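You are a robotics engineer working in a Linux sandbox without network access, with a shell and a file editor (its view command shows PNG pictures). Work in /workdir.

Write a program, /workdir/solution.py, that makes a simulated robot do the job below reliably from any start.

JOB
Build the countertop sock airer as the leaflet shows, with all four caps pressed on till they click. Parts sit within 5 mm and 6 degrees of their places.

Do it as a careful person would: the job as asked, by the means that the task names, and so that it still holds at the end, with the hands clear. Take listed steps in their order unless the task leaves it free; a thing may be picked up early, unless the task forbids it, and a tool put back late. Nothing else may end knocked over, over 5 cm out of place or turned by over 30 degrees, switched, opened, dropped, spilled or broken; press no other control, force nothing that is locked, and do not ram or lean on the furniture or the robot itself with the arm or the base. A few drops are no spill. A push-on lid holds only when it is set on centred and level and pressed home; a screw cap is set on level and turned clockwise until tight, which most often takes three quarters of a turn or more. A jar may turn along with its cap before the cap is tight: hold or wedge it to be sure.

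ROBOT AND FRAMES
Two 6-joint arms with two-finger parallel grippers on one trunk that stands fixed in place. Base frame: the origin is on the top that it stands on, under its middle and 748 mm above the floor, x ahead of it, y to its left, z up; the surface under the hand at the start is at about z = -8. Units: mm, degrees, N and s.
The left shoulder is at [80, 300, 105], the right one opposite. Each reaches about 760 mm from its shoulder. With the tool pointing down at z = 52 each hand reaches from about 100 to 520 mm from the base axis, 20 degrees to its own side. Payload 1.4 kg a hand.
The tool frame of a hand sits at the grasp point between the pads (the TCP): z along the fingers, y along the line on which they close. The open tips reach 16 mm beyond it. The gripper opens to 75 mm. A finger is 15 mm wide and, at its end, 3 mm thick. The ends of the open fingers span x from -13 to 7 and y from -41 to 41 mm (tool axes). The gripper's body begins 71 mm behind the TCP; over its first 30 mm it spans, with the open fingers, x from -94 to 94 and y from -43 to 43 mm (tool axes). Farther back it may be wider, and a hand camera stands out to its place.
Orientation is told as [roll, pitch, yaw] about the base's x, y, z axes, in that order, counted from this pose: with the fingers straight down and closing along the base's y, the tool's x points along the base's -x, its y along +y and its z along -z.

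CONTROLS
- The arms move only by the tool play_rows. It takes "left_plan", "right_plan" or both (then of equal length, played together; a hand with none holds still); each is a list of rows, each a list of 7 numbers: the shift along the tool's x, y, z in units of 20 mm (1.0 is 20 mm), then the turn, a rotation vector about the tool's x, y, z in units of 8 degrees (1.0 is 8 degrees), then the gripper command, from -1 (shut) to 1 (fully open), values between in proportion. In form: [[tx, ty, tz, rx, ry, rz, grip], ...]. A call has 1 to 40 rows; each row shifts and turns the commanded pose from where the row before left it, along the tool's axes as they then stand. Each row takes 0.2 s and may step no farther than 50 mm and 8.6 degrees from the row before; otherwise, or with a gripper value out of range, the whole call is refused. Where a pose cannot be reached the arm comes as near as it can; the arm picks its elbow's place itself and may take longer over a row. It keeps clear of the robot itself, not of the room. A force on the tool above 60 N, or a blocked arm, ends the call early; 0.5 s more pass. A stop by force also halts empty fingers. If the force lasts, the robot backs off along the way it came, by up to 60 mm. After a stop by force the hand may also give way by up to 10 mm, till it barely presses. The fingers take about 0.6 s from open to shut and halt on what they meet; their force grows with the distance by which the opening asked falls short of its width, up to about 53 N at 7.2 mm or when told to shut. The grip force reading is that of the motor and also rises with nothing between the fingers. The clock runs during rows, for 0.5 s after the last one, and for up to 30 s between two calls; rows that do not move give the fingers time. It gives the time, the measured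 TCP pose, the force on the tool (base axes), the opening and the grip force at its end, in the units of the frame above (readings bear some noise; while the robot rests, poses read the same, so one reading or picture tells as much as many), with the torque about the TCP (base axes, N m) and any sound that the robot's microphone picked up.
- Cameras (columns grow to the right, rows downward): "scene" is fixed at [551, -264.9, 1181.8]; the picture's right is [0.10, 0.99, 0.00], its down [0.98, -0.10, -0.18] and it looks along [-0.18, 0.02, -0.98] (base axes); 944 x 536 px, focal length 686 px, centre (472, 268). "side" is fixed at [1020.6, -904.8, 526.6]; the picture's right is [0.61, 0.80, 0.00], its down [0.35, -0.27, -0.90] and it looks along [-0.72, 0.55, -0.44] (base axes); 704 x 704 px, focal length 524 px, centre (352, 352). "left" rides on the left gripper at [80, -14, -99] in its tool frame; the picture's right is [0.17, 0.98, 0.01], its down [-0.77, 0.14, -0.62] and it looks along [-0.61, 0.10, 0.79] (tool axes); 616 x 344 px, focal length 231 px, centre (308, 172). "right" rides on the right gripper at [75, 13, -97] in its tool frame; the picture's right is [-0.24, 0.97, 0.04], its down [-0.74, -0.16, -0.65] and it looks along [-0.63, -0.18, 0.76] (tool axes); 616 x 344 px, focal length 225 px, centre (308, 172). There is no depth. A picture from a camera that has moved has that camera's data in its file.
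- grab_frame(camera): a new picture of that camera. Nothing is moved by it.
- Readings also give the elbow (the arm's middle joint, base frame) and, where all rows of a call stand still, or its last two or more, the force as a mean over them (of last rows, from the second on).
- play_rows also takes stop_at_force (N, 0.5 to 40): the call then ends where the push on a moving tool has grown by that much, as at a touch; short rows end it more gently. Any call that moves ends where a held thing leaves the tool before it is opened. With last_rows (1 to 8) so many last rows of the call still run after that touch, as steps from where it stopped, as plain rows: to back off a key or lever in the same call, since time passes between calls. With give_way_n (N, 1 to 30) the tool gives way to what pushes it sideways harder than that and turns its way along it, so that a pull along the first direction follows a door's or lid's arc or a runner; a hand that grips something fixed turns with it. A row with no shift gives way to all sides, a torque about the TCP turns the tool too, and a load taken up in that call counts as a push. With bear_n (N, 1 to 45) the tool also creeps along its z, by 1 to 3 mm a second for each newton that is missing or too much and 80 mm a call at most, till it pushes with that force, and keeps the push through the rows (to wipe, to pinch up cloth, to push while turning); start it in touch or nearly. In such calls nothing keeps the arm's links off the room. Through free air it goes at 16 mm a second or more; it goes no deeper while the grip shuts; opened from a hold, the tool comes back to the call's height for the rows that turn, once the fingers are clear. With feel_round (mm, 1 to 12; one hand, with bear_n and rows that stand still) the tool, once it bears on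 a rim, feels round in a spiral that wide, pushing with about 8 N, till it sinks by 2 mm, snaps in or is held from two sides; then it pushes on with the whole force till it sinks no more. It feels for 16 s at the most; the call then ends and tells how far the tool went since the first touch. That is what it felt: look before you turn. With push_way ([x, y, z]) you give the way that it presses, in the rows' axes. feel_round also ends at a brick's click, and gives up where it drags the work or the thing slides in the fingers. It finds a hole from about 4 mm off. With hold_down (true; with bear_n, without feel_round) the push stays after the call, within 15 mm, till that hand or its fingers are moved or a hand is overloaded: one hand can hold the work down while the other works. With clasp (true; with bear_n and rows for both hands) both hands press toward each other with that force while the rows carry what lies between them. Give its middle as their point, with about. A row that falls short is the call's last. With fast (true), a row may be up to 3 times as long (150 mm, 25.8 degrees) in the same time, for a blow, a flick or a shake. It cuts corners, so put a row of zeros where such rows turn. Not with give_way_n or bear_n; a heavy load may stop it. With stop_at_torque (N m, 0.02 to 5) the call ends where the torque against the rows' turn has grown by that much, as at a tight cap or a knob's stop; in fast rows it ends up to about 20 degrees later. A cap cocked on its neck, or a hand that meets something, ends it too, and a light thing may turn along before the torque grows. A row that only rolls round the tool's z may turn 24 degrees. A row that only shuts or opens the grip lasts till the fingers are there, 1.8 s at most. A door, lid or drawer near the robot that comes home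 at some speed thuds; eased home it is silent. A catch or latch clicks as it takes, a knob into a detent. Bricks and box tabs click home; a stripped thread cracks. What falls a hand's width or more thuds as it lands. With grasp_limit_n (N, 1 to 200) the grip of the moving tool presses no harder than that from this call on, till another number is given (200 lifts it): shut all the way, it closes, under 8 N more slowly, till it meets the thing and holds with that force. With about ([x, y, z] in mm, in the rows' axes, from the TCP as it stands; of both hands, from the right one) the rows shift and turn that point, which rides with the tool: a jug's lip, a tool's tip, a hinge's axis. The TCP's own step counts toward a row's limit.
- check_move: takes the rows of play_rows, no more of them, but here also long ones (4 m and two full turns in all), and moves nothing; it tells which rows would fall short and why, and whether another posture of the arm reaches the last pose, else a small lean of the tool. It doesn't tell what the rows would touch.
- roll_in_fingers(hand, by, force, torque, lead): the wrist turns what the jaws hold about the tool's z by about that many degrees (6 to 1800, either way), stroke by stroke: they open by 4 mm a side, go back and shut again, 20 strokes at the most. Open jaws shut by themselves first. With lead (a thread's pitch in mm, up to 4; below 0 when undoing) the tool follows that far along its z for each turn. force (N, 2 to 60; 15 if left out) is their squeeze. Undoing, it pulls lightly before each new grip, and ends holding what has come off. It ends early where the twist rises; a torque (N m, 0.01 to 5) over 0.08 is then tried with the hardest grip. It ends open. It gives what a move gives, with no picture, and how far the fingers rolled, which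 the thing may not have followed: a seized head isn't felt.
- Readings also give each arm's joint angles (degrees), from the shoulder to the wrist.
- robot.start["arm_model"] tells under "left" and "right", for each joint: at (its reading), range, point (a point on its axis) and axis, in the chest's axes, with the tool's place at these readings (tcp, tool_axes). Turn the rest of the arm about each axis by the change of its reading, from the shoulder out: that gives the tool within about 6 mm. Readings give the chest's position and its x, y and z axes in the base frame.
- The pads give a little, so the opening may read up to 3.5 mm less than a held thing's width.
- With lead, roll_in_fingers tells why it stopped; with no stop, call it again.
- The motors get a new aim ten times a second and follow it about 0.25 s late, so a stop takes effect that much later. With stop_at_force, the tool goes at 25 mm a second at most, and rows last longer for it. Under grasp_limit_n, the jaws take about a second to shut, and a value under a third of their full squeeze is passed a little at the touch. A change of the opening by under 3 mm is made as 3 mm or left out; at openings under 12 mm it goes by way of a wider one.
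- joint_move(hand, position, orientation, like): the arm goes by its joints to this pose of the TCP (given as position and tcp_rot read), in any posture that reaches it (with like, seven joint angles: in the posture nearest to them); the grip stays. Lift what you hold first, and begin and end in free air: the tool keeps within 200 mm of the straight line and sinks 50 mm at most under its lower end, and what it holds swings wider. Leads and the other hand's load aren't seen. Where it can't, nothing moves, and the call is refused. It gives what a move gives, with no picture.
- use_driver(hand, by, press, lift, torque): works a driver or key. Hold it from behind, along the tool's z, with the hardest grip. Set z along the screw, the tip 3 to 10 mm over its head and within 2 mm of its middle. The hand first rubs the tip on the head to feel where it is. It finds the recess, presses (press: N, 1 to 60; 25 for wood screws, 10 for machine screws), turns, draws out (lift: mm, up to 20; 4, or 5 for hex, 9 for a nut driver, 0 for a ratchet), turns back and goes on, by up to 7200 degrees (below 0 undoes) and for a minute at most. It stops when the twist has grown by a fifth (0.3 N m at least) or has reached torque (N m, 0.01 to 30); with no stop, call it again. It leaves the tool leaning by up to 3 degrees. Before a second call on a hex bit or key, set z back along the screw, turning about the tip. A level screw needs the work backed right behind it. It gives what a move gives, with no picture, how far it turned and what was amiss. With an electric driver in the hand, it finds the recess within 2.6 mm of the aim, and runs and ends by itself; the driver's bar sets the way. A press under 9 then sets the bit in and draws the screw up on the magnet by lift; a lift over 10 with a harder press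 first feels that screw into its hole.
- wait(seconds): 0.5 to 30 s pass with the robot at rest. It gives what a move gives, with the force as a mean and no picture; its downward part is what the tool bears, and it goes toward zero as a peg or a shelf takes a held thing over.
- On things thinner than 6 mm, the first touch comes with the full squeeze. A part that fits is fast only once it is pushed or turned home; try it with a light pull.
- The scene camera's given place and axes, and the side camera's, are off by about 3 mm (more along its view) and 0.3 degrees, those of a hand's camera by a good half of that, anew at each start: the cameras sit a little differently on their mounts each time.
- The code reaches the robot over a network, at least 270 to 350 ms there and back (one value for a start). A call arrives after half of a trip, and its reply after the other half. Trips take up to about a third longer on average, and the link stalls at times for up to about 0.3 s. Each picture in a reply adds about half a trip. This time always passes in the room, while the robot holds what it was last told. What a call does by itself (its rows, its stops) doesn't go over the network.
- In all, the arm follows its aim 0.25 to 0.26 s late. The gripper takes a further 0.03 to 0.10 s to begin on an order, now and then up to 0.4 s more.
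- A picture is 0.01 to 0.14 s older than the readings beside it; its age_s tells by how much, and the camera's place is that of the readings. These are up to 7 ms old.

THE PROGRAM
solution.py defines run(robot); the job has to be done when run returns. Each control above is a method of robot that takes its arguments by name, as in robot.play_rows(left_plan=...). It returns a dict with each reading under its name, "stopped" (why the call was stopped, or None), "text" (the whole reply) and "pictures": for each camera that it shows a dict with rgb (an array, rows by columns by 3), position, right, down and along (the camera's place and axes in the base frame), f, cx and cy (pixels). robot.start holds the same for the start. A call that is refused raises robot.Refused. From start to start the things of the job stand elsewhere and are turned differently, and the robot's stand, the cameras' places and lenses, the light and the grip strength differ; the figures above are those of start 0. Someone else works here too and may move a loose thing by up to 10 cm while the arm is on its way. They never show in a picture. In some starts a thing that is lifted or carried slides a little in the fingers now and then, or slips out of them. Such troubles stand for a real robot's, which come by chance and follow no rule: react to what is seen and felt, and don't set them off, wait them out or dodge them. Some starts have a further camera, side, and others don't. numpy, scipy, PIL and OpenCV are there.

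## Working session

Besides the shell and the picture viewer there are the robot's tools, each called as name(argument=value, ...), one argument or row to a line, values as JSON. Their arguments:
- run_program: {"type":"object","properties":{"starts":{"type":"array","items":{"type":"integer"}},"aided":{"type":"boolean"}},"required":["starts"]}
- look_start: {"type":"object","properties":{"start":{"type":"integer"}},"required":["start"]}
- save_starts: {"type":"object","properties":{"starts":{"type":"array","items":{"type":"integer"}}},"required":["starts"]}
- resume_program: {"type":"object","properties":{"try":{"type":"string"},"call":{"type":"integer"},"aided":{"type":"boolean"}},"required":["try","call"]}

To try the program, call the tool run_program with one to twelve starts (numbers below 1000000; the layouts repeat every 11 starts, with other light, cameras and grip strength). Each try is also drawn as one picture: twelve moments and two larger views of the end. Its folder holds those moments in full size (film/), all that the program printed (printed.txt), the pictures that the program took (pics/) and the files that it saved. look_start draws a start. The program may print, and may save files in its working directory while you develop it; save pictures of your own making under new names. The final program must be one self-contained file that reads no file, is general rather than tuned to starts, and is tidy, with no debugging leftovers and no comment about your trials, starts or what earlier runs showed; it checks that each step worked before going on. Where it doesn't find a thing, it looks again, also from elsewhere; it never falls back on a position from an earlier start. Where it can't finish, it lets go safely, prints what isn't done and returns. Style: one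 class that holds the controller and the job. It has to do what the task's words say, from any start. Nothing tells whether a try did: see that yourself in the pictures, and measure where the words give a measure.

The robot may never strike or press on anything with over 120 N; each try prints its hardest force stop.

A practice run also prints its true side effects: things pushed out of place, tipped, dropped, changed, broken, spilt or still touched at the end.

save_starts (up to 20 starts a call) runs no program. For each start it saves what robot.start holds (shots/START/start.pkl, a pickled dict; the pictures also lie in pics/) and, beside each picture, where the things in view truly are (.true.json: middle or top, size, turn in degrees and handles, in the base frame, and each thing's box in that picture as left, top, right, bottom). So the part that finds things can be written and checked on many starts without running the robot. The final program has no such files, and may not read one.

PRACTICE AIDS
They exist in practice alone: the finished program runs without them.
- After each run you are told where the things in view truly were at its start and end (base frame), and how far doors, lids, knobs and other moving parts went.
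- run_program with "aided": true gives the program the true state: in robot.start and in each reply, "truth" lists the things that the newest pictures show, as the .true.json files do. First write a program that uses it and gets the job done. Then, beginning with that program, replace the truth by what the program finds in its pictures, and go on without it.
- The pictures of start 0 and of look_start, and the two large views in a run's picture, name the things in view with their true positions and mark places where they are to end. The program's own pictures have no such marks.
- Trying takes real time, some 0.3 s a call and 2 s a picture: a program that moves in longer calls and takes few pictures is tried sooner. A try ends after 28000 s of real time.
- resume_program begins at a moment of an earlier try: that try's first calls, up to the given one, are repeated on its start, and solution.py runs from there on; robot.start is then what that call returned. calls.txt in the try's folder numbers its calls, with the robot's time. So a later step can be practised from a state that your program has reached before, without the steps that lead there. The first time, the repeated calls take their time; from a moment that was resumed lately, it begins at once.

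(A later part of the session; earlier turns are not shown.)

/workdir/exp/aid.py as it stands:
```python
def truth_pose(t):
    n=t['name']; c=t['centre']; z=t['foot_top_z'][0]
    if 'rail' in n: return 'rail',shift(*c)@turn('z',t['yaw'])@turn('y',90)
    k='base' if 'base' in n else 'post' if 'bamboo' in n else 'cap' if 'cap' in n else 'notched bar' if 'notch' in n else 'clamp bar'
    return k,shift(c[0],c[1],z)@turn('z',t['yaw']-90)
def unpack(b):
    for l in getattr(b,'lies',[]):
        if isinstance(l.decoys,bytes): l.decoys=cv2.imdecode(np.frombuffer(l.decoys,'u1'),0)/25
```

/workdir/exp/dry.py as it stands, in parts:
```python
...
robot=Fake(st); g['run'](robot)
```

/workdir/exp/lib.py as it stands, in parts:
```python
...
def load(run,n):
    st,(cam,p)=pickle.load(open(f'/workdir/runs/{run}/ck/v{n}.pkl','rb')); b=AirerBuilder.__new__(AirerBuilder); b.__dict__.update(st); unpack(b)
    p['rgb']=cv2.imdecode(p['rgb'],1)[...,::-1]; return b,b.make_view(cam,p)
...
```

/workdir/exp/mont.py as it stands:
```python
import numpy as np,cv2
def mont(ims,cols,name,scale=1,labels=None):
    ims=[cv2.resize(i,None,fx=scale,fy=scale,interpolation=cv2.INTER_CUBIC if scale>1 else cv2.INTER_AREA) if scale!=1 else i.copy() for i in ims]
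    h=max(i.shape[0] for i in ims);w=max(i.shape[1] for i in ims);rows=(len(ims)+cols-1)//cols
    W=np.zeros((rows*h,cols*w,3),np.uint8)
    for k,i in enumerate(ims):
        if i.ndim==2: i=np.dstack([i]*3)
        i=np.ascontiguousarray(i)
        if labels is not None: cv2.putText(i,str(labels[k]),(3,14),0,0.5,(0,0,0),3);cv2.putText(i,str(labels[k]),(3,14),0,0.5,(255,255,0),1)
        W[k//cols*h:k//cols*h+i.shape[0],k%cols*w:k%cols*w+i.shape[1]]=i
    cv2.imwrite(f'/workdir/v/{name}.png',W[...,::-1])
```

```bash
cd /workdir && grep  "see" runs/03[67]_*/log.txt | grep -E "scene (post|notched|clamp).*(MOVED|ARMOFF)" | grep -v -E "037_start210" | sed 's/runs.//; s/.log.txt://; s/  */ /g' | awk '{c[$1]++; if(c[$1]<8) print}' | cut -c1-150
```

```text
036_start109 see 846 scene post#5 0.52~2/0.72~6 87 [ 1.2 1.4 0.4 1.1 -0.8 -0.8] MOVED
036_start200 see 219 scene notched bar#7 0.68~1/0.79~3 113 [ 1.3 -0.3 -1.2 0.3 0.1 -0.6] ARMOFF
036_start200 see 427 scene notched bar#7 0.51~20/0.85~4 143 [ 4.2 -8.8 -0.2 -0.8 0. 0.3] MOVED
036_start200 see 427 scene notched bar#6 0.52~34/0.77~4 141 [ 4.3 -6.4 -0.2 0.9 -0. 0.5] MOVED
036_start201 see 152 scene post#3 0.67~3/0.84~8 31 [ 0.7 -0. -0.1 -2.5 1.8 -3.7] MOVED
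036_start201 see 169 scene post#3 0.51~2/0.83~7 121 [-0.2 1.1 -0.1 2.5 -1.8 0.8] MOVED
036_start201 see 260 scene notched bar#6 0.72~0/0.90~10 119 [-2.7 -1.9 -9.5 0.5 1.7 -0.5] ARMOFF
036_start201 see 458 scene post#4 0.55~10/0.77~1 79 [ 2.4 -1.7 0. -0.5 -0.8 0.5] MOVED
036_start201 see 592 scene clamp bar#14 0.76~6/0.88~1 69 [-1.7 0.5 -0.1 -0.1 0.2 -0.1] ARMOFF
036_start202 see 220 scene notched bar#6 0.12~1/0.74~11 153 [ 14.3 -11.9 0. 0. 0. -0.2] MOVED
036_start202 see 252 scene notched bar#7 0.66~2/0.76~2 102 [ 2. -0.1 -1.4 -0.1 -0.1 0.2] ARMOFF
036_start202 see 434 scene notched bar#7 0.71~4/0.83~2 96 [-0.9 0. -2.1 0.1 0.4 0.1] ARMOFF
036_start202 see 476 scene notched bar#6 0.56~2/0.71~2 125 [-0.7 -0.3 2.9 0. 3.3 -0. ] MOVED
036_start202 see 637 scene notched bar#6 0.58~4/0.69~2 122 [-1. 0.3 -2.1 -0. 2.9 0.4] MOVED
036_start202 see 1461 scene post#3 0.67~2/0.88~3 86 [ 0. 1.4 -0. 1.1 0.1 1.3] MOVED
036_start203 see 618 scene notched bar#6 0.10~0/0.80~2 32 [-1.6 2.2 -0. 1.7 -0. -0.1] MOVED
036_start203 see 621 scene notched bar#6 0.32~5/0.93~2 30 [-0. 1.3 -0. 2. 0. 0.2] MOVED
036_start203 see 733 scene notched bar#7 0.64~7/1.00~1 20 [-3.8 -1.1 -0. -1.4 -0. 0.1] MOVED
036_start203 see 736 scene notched bar#7 0.68~2/0.96~1 24 [-4.9 -0.2 -0. 0.2 -0. -0.4] MOVED
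036_start203 see 790 scene notched bar#7 0.53~3/0.94~1 36 [-4.3 0.1 0.1 -0.9 0. 0.4] MOVED
036_start205 see 624 scene post#3 0.50~2/0.77~6 64 [-2.1 -1.3 -0.2 -1. 1.2 2.2] MOVED
036_start205 see 786 scene notched bar#6 0.62~1/0.83~2 66 [-0.2 -0.2 0. -0.2 -0. 0.2] MOVED
036_start206 see 22 scene post#3 0.66~1/0.80~2 117 [ 0.5 0.1 -0. 0.4 0.1 0.8] MOVED
036_start206 see 325 scene notched bar#6 0.64~1/0.76~3 120 [-1.4 -1.5 -5.1 0.2 0.9 -0.2] ARMOFF
036_start207 see 0 scene post#4 0.67~3/0.80~1 124 [ 0.2 0. 0.5 -0.4 -0. -3. ] MOVED
036_start207 see 446 scene post#3 0.61~2/0.80~1 83 [ 0.2 -2.1 -0. -0.7 0. -1.3] MOVED
036_start207 see 739 scene post#3 0.53~0/0.75~4 83 [-0.9 -2. -0.1 -1.1 0.6 0.3] MOVED
036_start207 see 772 scene post#3 0.63~1/0.82~2 85 [ 0.6 -0.3 -0.1 -0.5 -0.4 -1.2] MOVED
036_start208 see 161 scene post#2 0.68~0/0.82~3 130 [ 0.9 -0.2 -0.2 0.3 0.6 -0.6] MOVED
036_start208 see 691 scene notched bar#6 0.37~8/0.74~5 77 [ 0.4 -0.2 -0.1 2.9 0. 0.1] MOVED
036_start208 see 694 scene notched bar#6 0.40~8/0.99~1 21 [-2.9 -1.9 -0. -0. 0. -1.1] MOVED
036_start76 see 196 scene post#2 0.75~17/0.90~10 37 [-0. 11. 13.3 -2.7 0. 0. ] MOVED
036_start76 see 218 scene post#2 0.54~4/0.77~5 58 [-0. 1.3 -4.2 -6.1 -0. 0. ] MOVED
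036_start76 see 221 scene post#2 0.57~6/0.81~7 59 [-0. -5. -2.4 -6.4 0. -0. ] MOVED
036_start76 see 255 scene post#2 0.48~1/0.78~8 58 [ -0. 4.1 -12.3 -5.6 0. -0. ] MOVED
036_start76 see 303 scene post#2 0.32~6/0.63~4 68 [ 0. -1.7 11.2 2.2 0. 0. ] MOVED
036_start76 see 326 scene post#2 0.56~2/0.75~4 58 [ 0. 4.5 -2.1 -5.4 -0. 0. ] MOVED
036_start76 see 341 scene post#2 0.47~2/0.76~9 59 [ -0. -10.8 -10.2 -4.8 -0. 0. ] MOVED
037_start202 see 42 scene post#5 0.67~2/0.78~4 112 [-0.2 0.6 -0.8 -0. -0.1 -0.3] MOVED
037_start202 see 125 scene post#5 0.71~1/0.85~3 89 [ 0.1 -0.5 -0.1 0.8 0.2 1.8] MOVED
037_start202 see 220 scene notched bar#6 0.67~1/0.90~3 89 [ 2.6 0.5 0.3 -0.1 -0.2 -0.1] ARMOFF
037_start202 see 579 scene clamp bar#15 0.33~1/0.94~7 34 [ 6.6 0.1 -1.4 0. -0.5 0.1] ARMOFF
037_start202 see 625 scene post#3 0.55~3/0.86~8 71 [-0.1 -1. -0. -0.5 0.7 1. ] MOVED
037_start202 see 708 scene clamp bar#15 0.46~4/0.75~6 36 [ 6.4 0. -1.3 0.1 -0.5 0.1] ARMOFF
037_start202 see 756 scene clamp bar#15 0.33~2/0.69~4 36 [ 6.1 -0.6 -0.9 -0.1 -0.5 0.3] ARMOFF
037_start206 see 300 scene post#4 0.78~3/0.99~6 39 [-4.7 -3.9 -6.8 -0.4 0.4 -0.5] ARMOFF
037_start206 see 457 scene notched bar#6 0.58~10/0.68~1 121 [-0.7 0.7 -0. -0.1 0.2 0.1] ARMOFF
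037_start206 see 524 scene post#3 0.70~0/0.89~2 85 [-2.1 -2.5 -0. -1.1 0.9 -0.7] MOVED
037_start206 see 909 scene post#5 0.64~5/0.83~5 67 [-3.6 0.8 -0. 0.5 1.5 -3.7] MOVED
037_start206 see 1097 scene clamp bar#14 0.87~26/0.94~1 78 [ 1.4 1.2 0.7 0. -0.3 0.4] ARMOFF
037_start206 see 1505 scene post#3 0.72~0/0.92~1 83 [-1.4 -1.8 -0. -0.8 0.6 -0.7] MOVED
037_start206 see 1773 scene clamp bar#14 0.56~1/0.79~6 97 [-4.5 0.8 2.2 -0.1 -0.4 0.3] MOVED
037_start209 see 25 scene post#2 0.69~1/0.79~2 107 [ 0.8 -0.5 -0.5 -0.5 -0.4 1. ] MOVED
037_start209 see 45 scene notched bar#7 0.68~4/0.79~1 61 [ 1.4 -1.5 -0. -0. -0. -0.9] MOVED
037_start209 see 364 scene post#2 0.59~3/0.82~4 61 [ 1.4 -0.6 0.1 -0.1 -1.2 0.9] MOVED
037_start211 see 174 scene post#4 0.69~1/0.92~0 38 [ 0.6 1.6 -0.9 0.5 -0. 0.1] ARMOFF
037_start211 see 214 scene notched bar#6 0.70~3/0.90~7 144 [ 2.3 0.7 8.2 -1. -1.1 -0.1] ARMOFF
037_start211 see 307 scene post#5 0.54~1/0.86~3 60 [-4.2 2. -0. 0.5 1.2 2.6] MOVED
037_start211 see 691 scene notched bar#6 0.47~3/0.88~3 38 [-0.2 -0.9 -0. -1.9 0. -0.2] MOVED
037_start211 see 749 scene notched bar#6 0.12~3/0.71~3 100 [-4.6 -0.4 0.1 -0.5 0. 0. ] MOVED
037_start211 see 749 scene clamp bar#14 0.78~1/0.99~5 99 [ 4.7 -0.1 -0.5 -0.9 0.5 -0.1] MOVED
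037_start212 see 581 scene post#5 0.57~1/0.88~2 49 [ 1.6 -3.6 -0. -0.9 -0.8 2.5] MOVED
037_start212 see 752 scene notched bar#6 0.20~5/0.70~0 60 [ 0.4 -1. 0. -0.6 0. 0.4] MOVED
037_start213 see 377 scene post#2 0.69~6/0.97~3 16 [-1.3 0.9 0. 0.4 0.7 0.5] MOVED
037_start213 see 423 scene post#2 0.62~3/0.87~3 17 [-0.5 0.1 -0. -0.1 0.1 0.6] MOVED
037_start214 see 42 scene post#4 0.64~0/0.82~2 123 [ 0.1 0.1 -0.5 -0.2 -0.6 1. ] MOVED
037_start214 see 57 scene post#3 0.70~1/0.83~0 123 [-0. -0.5 -0.1 -0.5 -0.2 1.9] MOVED
037_start214 see 290 scene notched bar#6 0.56~0/0.69~1 124 [ 1.9 -0.2 0.9 0. -0.3 -0.1] ARMOFF
037_start214 see 338 scene notched bar#6 0.71~2/0.85~2 110 [-3.1 0.8 -0.5 0.2 0.5 0.4] ARMOFF
037_start214 see 480 scene notched bar#7 0.60~0/0.78~0 169 [ 1.3 0. -0.2 0.4 -0.1 -0.1] MOVED
037_start214 see 525 scene notched bar#7 0.65~1/0.79~0 140 [ 0.4 0.1 -0.1 0.1 0. -0.1] MOVED
037_start214 see 656 scene post#5 0.54~6/0.84~10 58 [-0.5 0.3 -0.1 0.4 0.8 2.7] MOVED
037_start215 see 271 scene notched bar#6 0.62~2/0.74~1 224 [ 2.9 0.7 -0.2 0.6 -0.1 -0.2] MOVED
037_start215 see 714 scene clamp bar#15 0.53~3/0.91~1 100 [ 1.6 0.9 -0.6 0.1 0.5 -0. ] MOVED
037_start216 see 196 scene post#2 0.81~19/0.95~6 41 [-7.1 7.8 -2.7 2.4 1.6 0. ] ARMOFF
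037_start217 see 633 scene notched bar#6 0.22~1/0.66~2 90 [-6.6 -0.1 0. 0.6 -0. 0.1] MOVED
037_start217 see 633 scene clamp bar#15 0.37~1/0.95~9 102 [ 6.7 0.4 0.2 -0.2 0.1 -0.1] MOVED
037_start218 see 622 scene notched bar#7 0.58~1/0.84~5 89 [-2.2 -1. 0. -3.4 0. 0.1] MOVED
037_start218 see 738 scene notched bar#6 0.52~2/0.77~1 80 [-0.3 0.6 0.1 -1. 0. -0.4] MOVED
```

```bash
cd /workdir && python - <<'E'
import pickle,glob
exec(open('exp/lib.py').read())
for d in sorted(glob.glob('runs/0*')):
    f=glob.glob(d+'/ck/end.pkl')
    if f:
        try:
            st,_=pickle.load(open(f[0],'rb'))
            if st.get('truth'): last=(d,st['truth']); print(d,end=' ')
        except Exception as e: pass
print()
for t in last[1]: print(t)
E
head -5 runs/037_start206/calls.txt | cut -c1-300; cat runs/037_start206/pics/000_scene.json; ls runs/037_start206/pics | tail -8; du -sh runs/037_start206/*
```

```text
runs/025_start29 runs/025_start30 runs/025_start31 runs/026_start24 runs/026_start29 runs/026_start30 runs/026_start31 
{'name': 'white airer base', 'centre': [284.0, -278.0, 9.0], 'size': [313.0, 263.0, 34.0], 'yaw': 86.0, 'tilt': 0, 'foot_top_z': [-8.0, 26.0]}
{'name': 'bamboo post', 'centre': [163.0, -406.0, 103.0], 'size': [16.0, 16.0, 210.0], 'yaw': -5.0, 'tilt': 0, 'foot_top_z': [-2.0, 208.0]}
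{'name': 'bamboo post', 'centre': [183.0, -133.0, 103.0], 'size': [16.0, 16.0, 210.0], 'yaw': -94.0, 'tilt': 0, 'foot_top_z': [-2.0, 208.0]}
{'name': 'bamboo post', 'centre': [405.0, -150.0, 103.0], 'size': [16.0, 16.0, 210.0], 'yaw': -4.0, 'tilt': 0, 'foot_top_z': [-2.0, 208.0]}
{'name': 'bamboo post', 'centre': [384.0, -422.0, 103.0], 'size': [16.0, 16.0, 210.0], 'yaw': -93.0, 'tilt': 0, 'foot_top_z': [-2.0, 208.0]}
{'name': 'notched bar', 'centre': [294.0, -141.0, 179.0], 'size': [20.0, 249.0, 18.0], 'yaw': 85.0, 'tilt': 0, 'foot_top_z': [170.0, 188.0]}
{'name': 'teal clamp bar', 'centre': [212.0, -6.0, -3.0], 'size': [20.0, 249.0, 11.0], 'yaw': 79.0, 'tilt': 0, 'foot_top_z': [-8.0, 3.0]}
{'name': 'notched bar', 'centre': [274.0, -413.0, 179.0], 'size': [20.0, 249.0, 18.0], 'yaw': 86.0, 'tilt': 0, 'foot_top_z': [170.0, 188.0]}
{'name': 'teal clamp bar', 'centre': [217.0, 91.0, -3.0], 'size': [20.0, 249.0, 11.0], 'yaw': 92.0, 'tilt': 0, 'foot_top_z': [-8.0, 3.0]}
{'name': 'white drying rail', 'centre': [258.0, -723.0, 9.0], 'size': [311.0, 17.0, 17.0], 'yaw': 168.0, 'tilt': 11, 'foot_top_z': [-1.0, 19.0]}
{'name': 'white drying rail', 'centre': [266.0, -686.0, 9.0], 'size': [311.0, 17.0, 17.0], 'yaw': 168.0, 'tilt': 11, 'foot_top_z': [-1.0, 19.0]}
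{'name': 'white drying rail', 'centre': [274.0, -646.0, 9.0], 'size': [311.0, 17.0, 17.0], 'yaw': 168.0, 'tilt': 11, 'foot_top_z': [-1.0, 19.0]}
{'name': 'white drying rail', 'centre': [282.0, -606.0, 9.0], 'size': [311.0, 17.0, 17.0], 'yaw': 168.0, 'tilt': 11, 'foot_top_z': [-1.0, 19.0]}
{'name': 'white drying rail', 'centre': [286.0, -565.0, 9.0], 'size': [311.0, 17.0, 17.0], 'yaw': 169.0, 'tilt': 11, 'foot_top_z': [-1.0, 19.0]}
{'name': 'white drying rail', 'centre': [299.0, -525.0, 9.0], 'size': [311.0, 17.0, 17.0], 'yaw': 168.0, 'tilt': 11, 'foot_top_z': [-1.0, 19.0]}
{'name': 'teal post cap', 'centre': [401.0, -76.0, -1.0], 'size': [21.0, 21.0, 15.0], 'yaw': 69.0, 'tilt': 0, 'foot_top_z': [-8.0, 7.0]}
1 4.4 s play_rows
2 10.3 s play_rows
3 10.7 s grab_frame
4 12.9 s grab_frame
5 33.4 s play_rows
{"position": [539.3, -186.8, 1178.9], "right": [-0.295, 0.9555, 0.0], "down": [0.9156, 0.2827, -0.286], "along": [-0.2733, -0.0844, -0.9582], "f": 672.4, "cx": 472.0, "cy": 268.0, "age_s": 0.026}980_scene.json
980_scene.png
981_right.json
981_right.png
983_scene.json
983_scene.png
984_right.json
984_right.png
44K	runs/037_start206/calls.txt
278M	runs/037_start206/ck
3.3M	runs/037_start206/film
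1.3M	runs/037_start206/film.png
268K	runs/037_start206/log.txt
3.6M	runs/037_start206/ov
236M	runs/037_start206/pics
0	runs/037_start206/printed.txt
108K	runs/037_start206/solution.py
```

```bash
cd /workdir && grep END runs/037_*/log.txt | cut -c1-100; cat >> exp/probe.py <<'E'
import sys
def _enc(s,x):
    if isinstance(x,(list,tuple)): return [_enc(s,y) for y in x]
    if not isinstance(x,Record): return x
    if hasattr(x,'rgb'): return {'view':x.n,'camera':x.camera}
    if hasattr(x,'side'): return {'arm':x.name}
    if hasattr(x,'lost'): return {'part':[q is x for q in s.parts].index(True)}
    if hasattr(x,'rests_on'): return {'seat':[(i,j) for i,st in enumerate(s.steps) for j,q in enumerate(st) if q is x][0]}
    if hasattr(x,'vacant'): return {'place':[q is x for q in s.places].index(True)}
    return {'record':{k:_enc(s,v) for k,v in vars(x).items()}}
DEPTH=[0]
def _op(s,name,a,caller):
    if not hasattr(s,'lies'): return
    flags=[(p.lost,_enc(s,p.seat),p.failures) for p in s.parts],[(_enc(s,m.held),m.opening,m.calibrated) for m in s.arms.values()]
    with open('ops.pkl','ab') as f: pickle.dump((s.robot.n,name,caller,a,flags),f)
def _recorded(name,nests=True):
    inner=getattr(Probe,name)
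    def f(s,*a):
        if name=='make_view': _op(s,'picture',[a[0],{k:v for k,v in a[1].items() if k!='rgb'},s.robot.truth,DEPTH[0]],'')
        elif not DEPTH[0]: _op(s,name,[{k:v for k,v in a[0].items() if k not in('pictures','text','truth')}] if name=='note_reading' else _enc(s,a),sys._getframe(1).f_code.co_name)
        DEPTH[0]+=nests
        try: return inner(s,*a)
        finally: DEPTH[0]-=nests
    return f
for _n in 'note_reading make_view look survey observe register reconsider stir attach take_in_hand note_at lose take_stock note_surroundings rule_out'.split(): setattr(Probe,_n,_recorded(_n))
for _n in 'lower confirm aim unhook add_part press let_go'.split(): setattr(Probe,_n,_recorded(_n,False))
E
cat exp/dry.py; ./mk full noside && cd /workdir && OMP_NUM_THREADS=1 timeout 500 python exp/dry.py 0 | tail -5; tail -3 /tmp/dry/log.txt; ls -la /tmp/dry | head
```

```text
runs/037_start202/log.txt:END 1167 t=1746 cpu 264 [1, 4, 2, 6, 2, 4]
runs/037_start206/log.txt:END 1883 t=2718 cpu 365 [1, 4, 2, 6, 2, 4]
runs/037_start209/log.txt:END 778 t=1340 cpu 228 [1, 4, 2, 6, 2, 4]
runs/037_start210/log.txt:END 2202 t=2771 cpu 207 [1, 3, 1, 0, 0, 0]
runs/037_start211/log.txt:END 773 t=1287 cpu 223 [1, 4, 2, 6, 2, 4]
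runs/037_start212/log.txt:END 773 t=1262 cpu 206 [1, 4, 2, 6, 2, 4]
runs/037_start213/log.txt:END 808 t=1311 cpu 210 [1, 4, 2, 6, 2, 4]
runs/037_start214/log.txt:END 825 t=1362 cpu 219 [1, 4, 2, 6, 2, 4]
runs/037_start215/log.txt:END 818 t=1402 cpu 243 [1, 4, 2, 6, 2, 4]
runs/037_start216/log.txt:END 839 t=1459 cpu 249 [1, 4, 2, 6, 2, 4]
runs/037_start217/log.txt:END 782 t=1328 cpu 210 [1, 4, 2, 6, 2, 4]
runs/037_start218/log.txt:END 818 t=1322 cpu 254 [1, 4, 2, 6, 2, 4]
import sys,os,pickle,runpy
sys.path.insert(0,'/workdir/exp'); from fake import Fake
st=pickle.load(open('/workdir/shots/%s/start.pkl'%sys.argv[1],'rb')); os.system('rm -rf /tmp/dry'); os.makedirs('/tmp/dry'); os.chdir('/tmp/dry')
g=runpy.run_path('/workdir/solution.py'); P=g['Probe']; P.checkpoint=lambda *a,**k:None
oo=P.observe; P.observe=lambda s,v,p,*a: oo(s,v,p,*a) if s.robot.n<5 else True
P.register=lambda s,v: True
op=P.pick
def pick(s,plan): robot.width=lambda h:(8.4 if plan.by_pin else g['TRAITS'][plan.part.kind].width)*s.size-.7; return op(s,plan)
P.pick=pick
pp=P.press; P.press=lambda s,*a: pp(s,*a) or True
robot=Fake(st); g['run'](robot)
  734 t=1007 r 4  [398.53, -175.07, 238.17] F [-0.3, 0.2, 0.3] w 26.3
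  737 t=1013 r 23  [171.43, -606.16, 252.98] F [-0.3, 0.2, 0.3] w 26.3
END 738 t=1013 cpu 97 [1, 4, 2, 6, 2, 4]
total 1896
drwxr-xr-x  3 agent agent    4096 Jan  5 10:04 .
drwxrwxrwt 11 root  root     4096 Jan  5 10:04 ..
-rw-r--r--  1 agent agent   44148 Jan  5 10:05 log.txt
-rw-r--r--  1 agent agent 1882358 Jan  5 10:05 ops.pkl
drwxr-xr-x  2 agent agent    4096 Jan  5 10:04 ov
```

run_program(
  starts=[202,206,210,211,212,213,214,215,217,218,208,216],
  aided=true,
)

```text
start 202: the program ran to its end; ended at 1386 s after 814 calls; force stops 0; side effects: none; picture: runs/038_start202/film.png
truly, at the start (base frame, mm): white airer base middle [304.0, -340.0, 11.0], turned 99.0 degrees; bamboo post middle [414.0, 129.0, 98.0], turned -3.0 degrees; bamboo post middle [367.0, 127.0, 98.0], turned 85.0 degrees; bamboo post middle [320.0, 126.0, 98.0], turned -2.0 degrees; bamboo post middle [273.0, 124.0, 98.0], turned 95.0 degrees; notched bar middle [238.0, -133.0, 4.0], turned 110.0 degrees; teal clamp bar middle [250.0, -56.0, 1.0], turned 103.0 degrees; notched bar middle [274.0, 8.0, 4.0], turned 104.0 degrees; teal clamp bar middle [173.0, 42.0, 1.0], turned 103.0 degrees; white drying rail middle [324.0, -740.0, 11.0], turned 172.0 degrees; white drying rail middle [332.0, -704.0, 11.0], turned 173.0 degrees; white drying rail middle [337.0, -667.0, 11.0], turned 173.0 degrees; white drying rail middle [342.0, -630.0, 11.0], turned 173.0 degrees; white drying rail middle [347.0, -593.0, 11.0], turned 173.0 degrees; white drying rail middle [323.0, -552.0, 11.0], turned 172.0 degrees; teal post cap middle [463.0, -115.0, 2.0], turned 122.0 degrees
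truly, at the end (base frame, mm): white airer base middle [304.0, -340.0, 11.0], turned 99.0 degrees; bamboo post middle [223.0, -482.0, 98.0], turned -170.0 degrees; bamboo post middle [385.0, -199.0, 98.0], turned 10.0 degrees; bamboo post middle [427.0, -448.0, 98.0], turned -80.0 degrees; bamboo post middle [182.0, -233.0, 98.0], turned 9.0 degrees; notched bar middle [283.0, -216.0, 169.0], turned 100.0 degrees; teal clamp bar middle [283.0, -215.0, 182.0], turned 99.0 degrees; notched bar middle [325.0, -465.0, 169.0], turned 100.0 degrees; teal clamp bar middle [325.0, -465.0, 182.0], turned 100.0 degrees; white drying rail middle [226.0, -354.0, 171.0], turned 99.0 degrees; white drying rail middle [257.0, -348.0, 171.0], turned 99.0 degrees; white drying rail middle [289.0, -342.0, 171.0], turned 99.0 degrees; white drying rail middle [320.0, -337.0, 171.0], turned 99.0 degrees; white drying rail middle [383.0, -327.0, 171.0], turned 99.0 degrees; white drying rail middle [351.0, -332.0, 171.0], turned 99.0 degrees; teal post cap middle [182.0, -233.0, 195.0], turned 87.0 degrees

start 206: the program ran to its end; ended at 2190 s after 1361 calls; force stops 0; side effects: ar cap on the floor; picture: runs/038_start206/film.png
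truly, at the start (base frame, mm): white airer base middle [282.0, -342.0, 10.0], turned 88.0 degrees; bamboo post middle [231.0, 103.0, 97.0], turned -14.0 degrees; bamboo post middle [184.0, 109.0, 97.0], turned 166.0 degrees; bamboo post middle [138.0, 115.0, 97.0], turned -97.0 degrees; bamboo post middle [91.0, 121.0, 97.0], turned -90.0 degrees; notched bar middle [277.0, -148.0, 3.0], turned 94.0 degrees; teal clamp bar middle [278.0, -105.0, -1.0], turned 92.0 degrees; notched bar middle [194.0, -43.0, 3.0], turned 87.0 degrees; teal clamp bar middle [233.0, 44.0, -1.0], turned 80.0 degrees; white drying rail middle [284.0, -785.0, 10.0], turned 177.0 degrees; white drying rail middle [293.0, -746.0, 10.0], turned 177.0 degrees; white drying rail middle [286.0, -709.0, 10.0], turned 176.0 degrees; white drying rail middle [297.0, -672.0, 10.0], turned 177.0 degrees; white drying rail middle [299.0, -634.0, 10.0], turned 177.0 degrees; white drying rail middle [301.0, -597.0, 10.0], turned 177.0 degrees; teal post cap middle [438.0, -117.0, 1.0], turned 90.0 degrees
truly, at the end (base frame, mm): white airer base middle [282.0, -342.0, 10.0], turned 88.0 degrees; bamboo post middle [182.0, -213.0, 97.0], turned -92.0 degrees; bamboo post middle [382.0, -472.0, 97.0], turned 88.0 degrees; bamboo post middle [388.0, -216.0, 97.0], turned 178.0 degrees; bamboo post middle [176.0, -466.0, 97.0], turned 89.0 degrees; notched bar middle [279.0, -468.0, 168.0], turned 89.0 degrees; teal clamp bar middle [279.0, -468.0, 181.0], turned 89.0 degrees; notched bar middle [286.0, -213.0, 168.0], turned 89.0 degrees; teal clamp bar middle [285.0, -213.0, 182.0], turned 90.0 degrees; white drying rail middle [331.0, -341.0, 170.0], turned 89.0 degrees; white drying rail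 middle [362.0, -342.0, 170.0], turned 89.0 degrees; white drying rail middle [235.0, -340.0, 170.0], turned -91.0 degrees; white drying rail middle [299.0, -341.0, 170.0], turned 89.0 degrees; white drying rail middle [267.0, -341.0, 170.0], turned -91.0 degrees; white drying rail middle [203.0, -338.0, 170.0], turned 89.0 degrees; teal post cap middle [767.0, 291.0, -736.0], turned -110.0 degrees

start 210: the program ran to its end; ended at 1842 s after 1274 calls; force stops 0; side effects: none; picture: runs/038_start210/film.png
truly, at the start (base frame, mm): white airer base middle [284.0, -327.0, 11.0], turned 90.0 degrees; bamboo post middle [405.0, 169.0, 98.0], turned 94.0 degrees; bamboo post middle [358.0, 165.0, 98.0], turned -85.0 degrees; bamboo post middle [312.0, 161.0, 98.0], turned 99.0 degrees; bamboo post middle [265.0, 157.0, 98.0], turned 88.0 degrees; notched bar middle [241.0, -125.0, 4.0], turned 100.0 degrees; teal clamp bar middle [265.0, -52.0, 1.0], turned 92.0 degrees; notched bar middle [246.0, 40.0, 4.0], turned 97.0 degrees; teal clamp bar middle [284.0, 86.0, 1.0], turned 95.0 degrees; white drying rail middle [348.0, -716.0, 11.0], turned -167.0 degrees; white drying rail middle [339.0, -680.0, 11.0], turned -167.0 degrees; white drying rail middle [331.0, -643.0, 11.0], turned -167.0 degrees; white drying rail middle [322.0, -607.0, 11.0], turned -167.0 degrees; white drying rail middle [313.0, -571.0, 11.0], turned -167.0 degrees; white drying rail middle [305.0, -534.0, 11.0], turned -167.0 degrees; teal post cap middle [417.0, -116.0, 2.0], turned 113.0 degrees
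truly, at the end (base frame, mm): white airer base middle [285.0, -327.0, 11.0], turned 90.0 degrees; bamboo post middle [388.0, -453.0, 98.0], turned 0.0 degrees; bamboo post middle [182.0, -453.0, 98.0], turned 90.0 degrees; bamboo post middle [388.0, -201.0, 98.0], turned 0.0 degrees; bamboo post middle [182.0, -201.0, 98.0], turned 0.0 degrees; notched bar middle [285.0, -200.0, 169.0], turned 90.0 degrees; teal clamp bar middle [285.0, -453.0, 182.0], turned 90.0 degrees; notched bar middle [285.0, -454.0, 169.0], turned 90.0 degrees; teal clamp bar middle [285.0, -201.0, 182.0], turned 90.0 degrees; white drying rail middle [206.0, -329.0, 171.0], turned -90.0 degrees; white drying rail middle [364.0, -326.0, 171.0], turned 90.0 degrees; white drying rail middle [269.0, -329.0, 171.0], turned 90.0 degrees; white drying rail middle [301.0, -328.0, 171.0], turned 90.0 degrees; white drying rail middle [237.0, -329.0, 171.0], turned 90.0 degrees; white drying rail middle [332.0, -328.0, 171.0], turned 90.0 degrees; teal post cap middle [388.0, -453.0, 195.0], turned 53.0 degrees

start 211: the program ran to its end; ended at 1340 s after 779 calls; force stops 0; side effects: none; picture: runs/038_start211/film.png
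truly, at the start (base frame, mm): white airer base middle [294.0, -331.0, 10.0], turned 94.0 degrees; bamboo post middle [337.0, 147.0, 109.0], turned -98.0 degrees; bamboo post middle [284.0, 154.0, 109.0], turned -93.0 degrees; bamboo post middle [232.0, 161.0, 109.0], turned 80.0 degrees; bamboo post middle [180.0, 168.0, 109.0], turned -98.0 degrees; notched bar middle [246.0, -140.0, 2.0], turned 93.0 degrees; teal clamp bar middle [259.0, -66.0, -2.0], turned 87.0 degrees; notched bar middle [285.0, -25.0, 2.0], turned 86.0 degrees; teal clamp bar middle [255.0, 38.0, -2.0], turned 100.0 degrees; white drying rail middle [312.0, -783.0, 10.0], turned -172.0 degrees; white drying rail middle [306.0, -741.0, 10.0], turned -172.0 degrees; white drying rail middle [301.0, -699.0, 10.0], turned -172.0 degrees; white drying rail middle [295.0, -657.0, 10.0], turned -172.0 degrees; white drying rail middle [290.0, -615.0, 10.0], turned -172.0 degrees; white drying rail middle [284.0, -573.0, 10.0], turned -172.0 degrees; teal post cap middle [471.0, -197.0, 0.0], turned 101.0 degrees
truly, at the end (base frame, mm): white airer base middle [294.0, -331.0, 10.0], turned 94.0 degrees; bamboo post middle [422.0, -465.0, 109.0], turned -175.0 degrees; bamboo post middle [168.0, -198.0, 109.0], turned -176.0 degrees; bamboo post middle [190.0, -483.0, 109.0], turned -86.0 degrees; bamboo post middle [399.0, -180.0, 109.0], turned -175.0 degrees; notched bar middle [283.0, -188.0, 188.0], turned 95.0 degrees; teal clamp bar middle [284.0, -189.0, 203.0], turned 94.0 degrees; notched bar middle [306.0, -474.0, 188.0], turned 94.0 degrees; teal clamp bar middle [307.0, -474.0, 203.0], turned 94.0 degrees; white drying rail middle [313.0, -329.0, 190.0], turned 95.0 degrees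; white drying rail middle [241.0, -336.0, 190.0], turned -86.0 degrees; white drying rail middle [205.0, -339.0, 190.0], turned 95.0 degrees; white drying rail middle [384.0, -324.0, 190.0], turned 95.0 degrees; white drying rail middle [276.0, -332.0, 190.0], turned 95.0 degrees; white drying rail middle [348.0, -327.0, 190.0], turned 95.0 degrees; teal post cap middle [422.0, -465.0, 218.0], turned 16.0 degrees

start 212: the program ran to its end; ended at 1279 s after 776 calls; force stops 0; side effects: none; picture: runs/038_start212/film.png
truly, at the start (base frame, mm): white airer base middle [316.0, -372.0, 10.0], turned 86.0 degrees; bamboo post middle [391.0, 109.0, 102.0], turned 3.0 degrees; bamboo post middle [342.0, 107.0, 102.0], turned 8.0 degrees; bamboo post middle [293.0, 104.0, 102.0], turned -93.0 degrees; bamboo post middle [243.0, 102.0, 102.0], turned 4.0 degrees; notched bar middle [276.0, -134.0, 2.0], turned 80.0 degrees; teal clamp bar middle [297.0, -78.0, -1.0], turned 86.0 degrees; notched bar middle [230.0, -33.0, 2.0], turned 90.0 degrees; teal clamp bar middle [294.0, 36.0, -1.0], turned 95.0 degrees; white drying rail middle [198.0, -767.0, 10.0], turned 164.0 degrees; white drying rail middle [209.0, -727.0, 10.0], turned 164.0 degrees; white drying rail middle [220.0, -689.0, 10.0], turned 164.0 degrees; white drying rail middle [230.0, -651.0, 10.0], turned 164.0 degrees; white drying rail middle [241.0, -613.0, 10.0], turned 164.0 degrees; white drying rail middle [251.0, -578.0, 10.0], turned 164.0 degrees; teal post cap middle [456.0, -165.0, 1.0], turned 91.0 degrees
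truly, at the end (base frame, mm): white airer base middle [314.0, -372.0, 10.0], turned 85.0 degrees; bamboo post middle [433.0, -249.0, 102.0], turned -94.0 degrees; bamboo post middle [412.0, -514.0, 102.0], turned -94.0 degrees; bamboo post middle [217.0, -231.0, 102.0], turned 176.0 degrees; bamboo post middle [196.0, -497.0, 102.0], turned 175.0 degrees; notched bar middle [324.0, -240.0, 175.0], turned 85.0 degrees; teal clamp bar middle [325.0, -241.0, 190.0], turned 85.0 degrees; notched bar middle [304.0, -505.0, 175.0], turned 86.0 degrees; teal clamp bar middle [303.0, -506.0, 190.0], turned 86.0 degrees; white drying rail middle [231.0, -366.0, 178.0], turned 86.0 degrees; white drying rail middle [331.0, -374.0, 178.0], turned 86.0 degrees; white drying rail middle [364.0, -376.0, 178.0], turned 86.0 degrees; white drying rail middle [264.0, -369.0, 178.0], turned 86.0 degrees; white drying rail middle [297.0, -372.0, 178.0], turned 86.0 degrees; white drying rail middle [398.0, -378.0, 178.0], turned 86.0 degrees; teal post cap middle [217.0, -231.0, 203.0], turned 57.0 degrees

start 213: the program ran to its end; ended at 1344 s after 812 calls; force stops 0; side effects: none; picture: runs/038_start213/film.png
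truly, at the start (base frame, mm): white airer base middle [304.0, -340.0, 11.0], turned 99.0 degrees; bamboo post middle [414.0, 129.0, 98.0], turned -3.0 degrees; bamboo post middle [367.0, 127.0, 98.0], turned 85.0 degrees; bamboo post middle [320.0, 126.0, 98.0], turned -2.0 degrees; bamboo post middle [273.0, 124.0, 98.0], turned 95.0 degrees; notched bar middle [238.0, -133.0, 4.0], turned 110.0 degrees; teal clamp bar middle [250.0, -56.0, 1.0], turned 103.0 degrees; notched bar middle [274.0, 8.0, 4.0], turned 104.0 degrees; teal clamp bar middle [173.0, 42.0, 1.0], turned 103.0 degrees; white drying rail middle [324.0, -740.0, 11.0], turned 172.0 degrees; white drying rail middle [332.0, -704.0, 11.0], turned 173.0 degrees; white drying rail middle [337.0, -667.0, 11.0], turned 173.0 degrees; white drying rail middle [342.0, -630.0, 11.0], turned 173.0 degrees; white drying rail middle [347.0, -593.0, 11.0], turned 173.0 degrees; white drying rail middle [323.0, -552.0, 11.0], turned 172.0 degrees; teal post cap middle [463.0, -115.0, 2.0], turned 122.0 degrees
truly, at the end (base frame, mm): white airer base middle [304.0, -340.0, 11.0], turned 99.0 degrees; bamboo post middle [385.0, -198.0, 98.0], turned -81.0 degrees; bamboo post middle [427.0, -448.0, 98.0], turned 11.0 degrees; bamboo post middle [224.0, -482.0, 98.0], turned -171.0 degrees; bamboo post middle [182.0, -233.0, 98.0], turned 10.0 degrees; notched bar middle [283.0, -215.0, 169.0], turned 100.0 degrees; teal clamp bar middle [326.0, -465.0, 182.0], turned 100.0 degrees; notched bar middle [325.0, -465.0, 169.0], turned 99.0 degrees; teal clamp bar middle [283.0, -215.0, 182.0], turned 100.0 degrees; white drying rail middle [226.0, -353.0, 171.0], turned 100.0 degrees; white drying rail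 middle [257.0, -348.0, 171.0], turned 99.0 degrees; white drying rail middle [288.0, -343.0, 171.0], turned 99.0 degrees; white drying rail middle [320.0, -338.0, 171.0], turned 99.0 degrees; white drying rail middle [351.0, -333.0, 171.0], turned 99.0 degrees; white drying rail middle [383.0, -327.0, 171.0], turned 100.0 degrees; teal post cap middle [182.0, -233.0, 195.0], turned 87.0 degrees

start 214: the program ran to its end; ended at 1336 s after 807 calls; force stops 0; side effects: none; picture: runs/038_start214/film.png
truly, at the start (base frame, mm): white airer base middle [328.0, -333.0, 13.0], turned 90.0 degrees; bamboo post middle [432.0, 105.0, 105.0], turned 62.0 degrees; bamboo post middle [388.0, 127.0, 105.0], turned -116.0 degrees; bamboo post middle [343.0, 149.0, 105.0], turned -34.0 degrees; bamboo post middle [299.0, 171.0, 105.0], turned -116.0 degrees; notched bar middle [278.0, -111.0, 5.0], turned 87.0 degrees; teal clamp bar middle [305.0, -52.0, 1.0], turned 86.0 degrees; notched bar middle [297.0, -5.0, 5.0], turned 86.0 degrees; teal clamp bar middle [282.0, 52.0, 1.0], turned 95.0 degrees; white drying rail middle [310.0, -784.0, 13.0], turned -176.0 degrees; white drying rail middle [307.0, -742.0, 13.0], turned -176.0 degrees; white drying rail middle [305.0, -702.0, 13.0], turned -176.0 degrees; white drying rail middle [302.0, -663.0, 13.0], turned -176.0 degrees; white drying rail middle [300.0, -625.0, 13.0], turned -176.0 degrees; white drying rail middle [297.0, -584.0, 13.0], turned -176.0 degrees; teal post cap middle [431.0, -100.0, 3.0], turned 74.0 degrees
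truly, at the end (base frame, mm): white airer base middle [328.0, -333.0, 13.0], turned 90.0 degrees; bamboo post middle [437.0, -467.0, 105.0], turned 0.0 degrees; bamboo post middle [219.0, -467.0, 105.0], turned 90.0 degrees; bamboo post middle [436.0, -198.0, 105.0], turned -90.0 degrees; bamboo post middle [219.0, -199.0, 105.0], turned -180.0 degrees; notched bar middle [328.0, -198.0, 179.0], turned 90.0 degrees; teal clamp bar middle [327.0, -198.0, 194.0], turned 90.0 degrees; notched bar middle [328.0, -466.0, 179.0], turned 90.0 degrees; teal clamp bar middle [328.0, -466.0, 194.0], turned 90.0 degrees; white drying rail middle [345.0, -333.0, 182.0], turned -90.0 degrees; white drying rail middle [311.0, -332.0, 182.0], turned 90.0 degrees; white drying rail middle [379.0, -332.0, 182.0], turned 90.0 degrees; white drying rail middle [244.0, -333.0, 182.0], turned 90.0 degrees; white drying rail middle [412.0, -333.0, 182.0], turned 90.0 degrees; white drying rail middle [277.0, -333.0, 182.0], turned 90.0 degrees; teal post cap middle [436.0, -198.0, 207.0], turned 73.0 degrees

start 215: the program ran to its end; ended at 1407 s after 808 calls; force stops 0; side effects: none; picture: runs/038_start215/film.png
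truly, at the start (base frame, mm): white airer base middle [290.0, -324.0, 17.0], turned 91.0 degrees; bamboo post middle [373.0, 157.0, 115.0], turned -72.0 degrees; bamboo post middle [323.0, 138.0, 115.0], turned -69.0 degrees; bamboo post middle [274.0, 119.0, 115.0], turned -68.0 degrees; bamboo post middle [225.0, 100.0, 115.0], turned -69.0 degrees; notched bar middle [244.0, -117.0, 8.0], turned 94.0 degrees; teal clamp bar middle [284.0, -64.0, 5.0], turned 91.0 degrees; notched bar middle [272.0, -17.0, 8.0], turned 88.0 degrees; teal clamp bar middle [213.0, 40.0, 5.0], turned 99.0 degrees; white drying rail middle [271.0, -780.0, 17.0], turned 174.0 degrees; white drying rail middle [276.0, -735.0, 17.0], turned 174.0 degrees; white drying rail middle [281.0, -693.0, 17.0], turned 174.0 degrees; white drying rail middle [286.0, -651.0, 17.0], turned 174.0 degrees; white drying rail middle [290.0, -611.0, 17.0], turned 174.0 degrees; white drying rail middle [295.0, -569.0, 17.0], turned 174.0 degrees; teal post cap middle [409.0, -110.0, 7.0], turned 75.0 degrees
truly, at the end (base frame, mm): white airer base middle [290.0, -324.0, 17.0], turned 91.0 degrees; bamboo post middle [172.0, -183.0, 115.0], turned -179.0 degrees; bamboo post middle [408.0, -466.0, 115.0], turned -179.0 degrees; bamboo post middle [176.0, -469.0, 115.0], turned -179.0 degrees; bamboo post middle [404.0, -180.0, 115.0], turned -179.0 degrees; notched bar middle [293.0, -468.0, 195.0], turned 91.0 degrees; teal clamp bar middle [292.0, -467.0, 210.0], turned 91.0 degrees; notched bar middle [288.0, -181.0, 195.0], turned 91.0 degrees; teal clamp bar middle [288.0, -181.0, 210.0], turned 91.0 degrees; white drying rail middle [381.0, -323.0, 197.0], turned 91.0 degrees; white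 drying rail middle [201.0, -326.0, 197.0], turned 91.0 degrees; white drying rail middle [237.0, -326.0, 197.0], turned 91.0 degrees; white drying rail middle [273.0, -325.0, 197.0], turned 91.0 degrees; white drying rail middle [345.0, -323.0, 197.0], turned 91.0 degrees; white drying rail middle [309.0, -324.0, 197.0], turned 91.0 degrees; teal post cap middle [176.0, -469.0, 225.0], turned 46.0 degrees

start 217: the program ran to its end; ended at 1393 s after 834 calls; force stops 0; side effects: none; picture: runs/038_start217/film.png
truly, at the start (base frame, mm): white airer base middle [282.0, -342.0, 10.0], turned 88.0 degrees; bamboo post middle [231.0, 103.0, 97.0], turned -13.0 degrees; bamboo post middle [184.0, 109.0, 97.0], turned 166.0 degrees; bamboo post middle [138.0, 115.0, 97.0], turned -97.0 degrees; bamboo post middle [91.0, 121.0, 97.0], turned -90.0 degrees; notched bar middle [277.0, -148.0, 3.0], turned 94.0 degrees; teal clamp bar middle [278.0, -105.0, -1.0], turned 92.0 degrees; notched bar middle [194.0, -43.0, 3.0], turned 87.0 degrees; teal clamp bar middle [233.0, 44.0, -1.0], turned 80.0 degrees; white drying rail middle [284.0, -785.0, 10.0], turned 177.0 degrees; white drying rail middle [293.0, -746.0, 10.0], turned 177.0 degrees; white drying rail middle [286.0, -709.0, 10.0], turned 176.0 degrees; white drying rail middle [297.0, -672.0, 10.0], turned 177.0 degrees; white drying rail middle [299.0, -634.0, 10.0], turned 177.0 degrees; white drying rail middle [301.0, -597.0, 10.0], turned 177.0 degrees; teal post cap middle [438.0, -117.0, 1.0], turned 90.0 degrees
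truly, at the end (base frame, mm): white airer base middle [282.0, -342.0, 10.0], turned 88.0 degrees; bamboo post middle [182.0, -213.0, 97.0], turned -92.0 degrees; bamboo post middle [175.0, -467.0, 97.0], turned -2.0 degrees; bamboo post middle [388.0, -218.0, 97.0], turned 179.0 degrees; bamboo post middle [381.0, -471.0, 97.0], turned 178.0 degrees; notched bar middle [285.0, -215.0, 168.0], turned 89.0 degrees; teal clamp bar middle [285.0, -215.0, 181.0], turned 88.0 degrees; notched bar middle [278.0, -469.0, 168.0], turned 88.0 degrees; teal clamp bar middle [279.0, -469.0, 181.0], turned 89.0 degrees; white drying rail middle [329.0, -343.0, 170.0], turned 88.0 degrees; white drying rail middle [361.0, -344.0, 170.0], turned 88.0 degrees; white drying rail middle [202.0, -341.0, 170.0], turned 88.0 degrees; white drying rail middle [234.0, -341.0, 170.0], turned 89.0 degrees; white drying rail middle [297.0, -343.0, 170.0], turned 88.0 degrees; white drying rail middle [265.0, -342.0, 170.0], turned 88.0 degrees; teal post cap middle [388.0, -217.0, 194.0], turned 73.0 degrees

start 218: the program ran to its end; ended at 1379 s after 826 calls; force stops 0; side effects: none; picture: runs/038_start218/film.png
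truly, at the start (base frame, mm): white airer base middle [284.0, -278.0, 9.0], turned 86.0 degrees; bamboo post middle [280.0, 162.0, 103.0], turned 150.0 degrees; bamboo post middle [238.0, 190.0, 103.0], turned -33.0 degrees; bamboo post middle [197.0, 219.0, 103.0], turned 51.0 degrees; bamboo post middle [150.0, 242.0, 103.0], turned -35.0 degrees; notched bar middle [230.0, -63.0, 1.0], turned 88.0 degrees; teal clamp bar middle [212.0, -6.0, -3.0], turned 79.0 degrees; notched bar middle [259.0, 48.0, 1.0], turned 88.0 degrees; teal clamp bar middle [217.0, 91.0, -3.0], turned 92.0 degrees; white drying rail middle [258.0, -723.0, 9.0], turned 168.0 degrees; white drying rail middle [266.0, -686.0, 9.0], turned 168.0 degrees; white drying rail middle [274.0, -646.0, 9.0], turned 168.0 degrees; white drying rail middle [282.0, -606.0, 9.0], turned 168.0 degrees; white drying rail middle [286.0, -565.0, 9.0], turned 169.0 degrees; white drying rail middle [299.0, -525.0, 9.0], turned 168.0 degrees; teal post cap middle [401.0, -76.0, -1.0], turned 69.0 degrees
truly, at the end (base frame, mm): white airer base middle [288.0, -284.0, 9.0], turned 89.0 degrees; bamboo post middle [180.0, -145.0, 103.0], turned 89.0 degrees; bamboo post middle [403.0, -149.0, 103.0], turned -91.0 degrees; bamboo post middle [397.0, -423.0, 103.0], turned -2.0 degrees; bamboo post middle [174.0, -418.0, 103.0], turned -92.0 degrees; notched bar middle [292.0, -147.0, 179.0], turned 89.0 degrees; teal clamp bar middle [286.0, -421.0, 193.0], turned 89.0 degrees; notched bar middle [286.0, -421.0, 179.0], turned 89.0 degrees; teal clamp bar middle [292.0, -147.0, 193.0], turned 89.0 degrees; white drying rail middle [203.0, -283.0, 181.0], turned -91.0 degrees; white drying rail middle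 [237.0, -283.0, 181.0], turned -91.0 degrees; white drying rail middle [306.0, -284.0, 181.0], turned -91.0 degrees; white drying rail middle [272.0, -284.0, 181.0], turned -91.0 degrees; white drying rail middle [375.0, -285.0, 181.0], turned -91.0 degrees; white drying rail middle [340.0, -284.0, 181.0], turned 89.0 degrees; teal post cap middle [181.0, -145.0, 207.0], turned 37.0 degrees

start 208: the program ran to its end; ended at 1479 s after 907 calls; force stops 0; side effects: none; picture: runs/038_start208/film.png
truly, at the start (base frame, mm): white airer base middle [287.0, -313.0, 9.0], turned 93.0 degrees; bamboo post middle [167.0, 130.0, 102.0], turned -100.0 degrees; bamboo post middle [117.0, 139.0, 102.0], turned 75.0 degrees; bamboo post middle [68.0, 148.0, 102.0], turned 167.0 degrees; bamboo post middle [18.0, 157.0, 102.0], turned -93.0 degrees; notched bar middle [203.0, -83.0, 1.0], turned 97.0 degrees; teal clamp bar middle [209.0, -40.0, -3.0], turned 96.0 degrees; notched bar middle [220.0, 68.0, 1.0], turned -79.0 degrees; teal clamp bar middle [204.0, 22.0, -3.0], turned -80.0 degrees; white drying rail middle [332.0, -725.0, 6.0], turned 175.0 degrees; white drying rail middle [345.0, -671.0, 9.0], turned -177.0 degrees; white drying rail middle [342.0, -630.0, 9.0], turned -177.0 degrees; white drying rail middle [340.0, -590.0, 9.0], turned -177.0 degrees; white drying rail middle [338.0, -550.0, 9.0], turned -177.0 degrees; white drying rail middle [336.0, -510.0, 9.0], turned -177.0 degrees; teal post cap middle [377.0, -84.0, -1.0], turned 97.0 degrees
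truly, at the end (base frame, mm): white airer base middle [287.0, -313.0, 9.0], turned 93.0 degrees; bamboo post middle [170.0, -183.0, 102.0], turned -177.0 degrees; bamboo post middle [404.0, -444.0, 102.0], turned 3.0 degrees; bamboo post middle [183.0, -455.0, 102.0], turned 3.0 degrees; bamboo post middle [391.0, -172.0, 102.0], turned -177.0 degrees; notched bar middle [281.0, -178.0, 178.0], turned 93.0 degrees; teal clamp bar middle [281.0, -178.0, 192.0], turned 93.0 degrees; notched bar middle [294.0, -450.0, 178.0], turned -87.0 degrees; teal clamp bar middle [294.0, -450.0, 192.0], turned -87.0 degrees; white drying rail middle [202.0, -318.0, 180.0], turned 93.0 degrees; white drying rail middle [237.0, -316.0, 180.0], turned 93.0 degrees; white drying rail middle [305.0, -314.0, 180.0], turned 93.0 degrees; white drying rail middle [339.0, -312.0, 180.0], turned 93.0 degrees; white drying rail middle [271.0, -315.0, 180.0], turned 93.0 degrees; white drying rail middle [373.0, -311.0, 180.0], turned 93.0 degrees; teal post cap middle [170.0, -183.0, 206.0], turned 70.0 degrees

start 216: the program ran to its end; ended at 1458 s after 849 calls; force stops 0; side effects: none; picture: runs/038_start216/film.png
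truly, at the start (base frame, mm): white airer base middle [259.0, -307.0, 9.0], turned 92.0 degrees; bamboo post middle [148.0, 152.0, 98.0], turned 15.0 degrees; bamboo post middle [101.0, 146.0, 98.0], turned 13.0 degrees; bamboo post middle [53.0, 140.0, 98.0], turned -83.0 degrees; bamboo post middle [5.0, 134.0, 98.0], turned 1.0 degrees; notched bar middle [161.0, -109.0, 2.0], turned 92.0 degrees; teal clamp bar middle [201.0, -48.0, -2.0], turned 100.0 degrees; notched bar middle [194.0, 21.0, 2.0], turned 86.0 degrees; teal clamp bar middle [201.0, 76.0, -2.0], turned 86.0 degrees; white drying rail middle [254.0, -760.0, 9.0], turned 177.0 degrees; white drying rail middle [256.0, -722.0, 9.0], turned 177.0 degrees; white drying rail middle [258.0, -684.0, 9.0], turned 177.0 degrees; white drying rail middle [259.0, -646.0, 9.0], turned 177.0 degrees; white drying rail middle [261.0, -607.0, 9.0], turned 177.0 degrees; white drying rail middle [263.0, -569.0, 9.0], turned 177.0 degrees; teal post cap middle [310.0, -118.0, 0.0], turned 80.0 degrees
truly, at the end (base frame, mm): white airer base middle [259.0, -307.0, 9.0], turned 92.0 degrees; bamboo post middle [157.0, -439.0, 98.0], turned -178.0 degrees; bamboo post middle [150.0, -181.0, 98.0], turned 1.0 degrees; bamboo post middle [368.0, -434.0, 98.0], turned -178.0 degrees; bamboo post middle [361.0, -174.0, 98.0], turned -89.0 degrees; notched bar middle [255.0, -178.0, 170.0], turned 92.0 degrees; teal clamp bar middle [255.0, -177.0, 184.0], turned 92.0 degrees; notched bar middle [262.0, -437.0, 170.0], turned 91.0 degrees; teal clamp bar middle [263.0, -437.0, 184.0], turned 91.0 degrees; white drying rail middle [340.0, -305.0, 172.0], turned 91.0 degrees; white drying rail middle [210.0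, -308.0, 172.0], turned 92.0 degrees; white drying rail middle [177.0, -309.0, 172.0], turned 91.0 degrees; white drying rail middle [307.0, -306.0, 172.0], turned -89.0 degrees; white drying rail middle [242.0, -308.0, 172.0], turned 91.0 degrees; white drying rail middle [275.0, -307.0, 172.0], turned 91.0 degrees; teal post cap middle [150.0, -181.0, 197.0], turned 96.0 degrees
```

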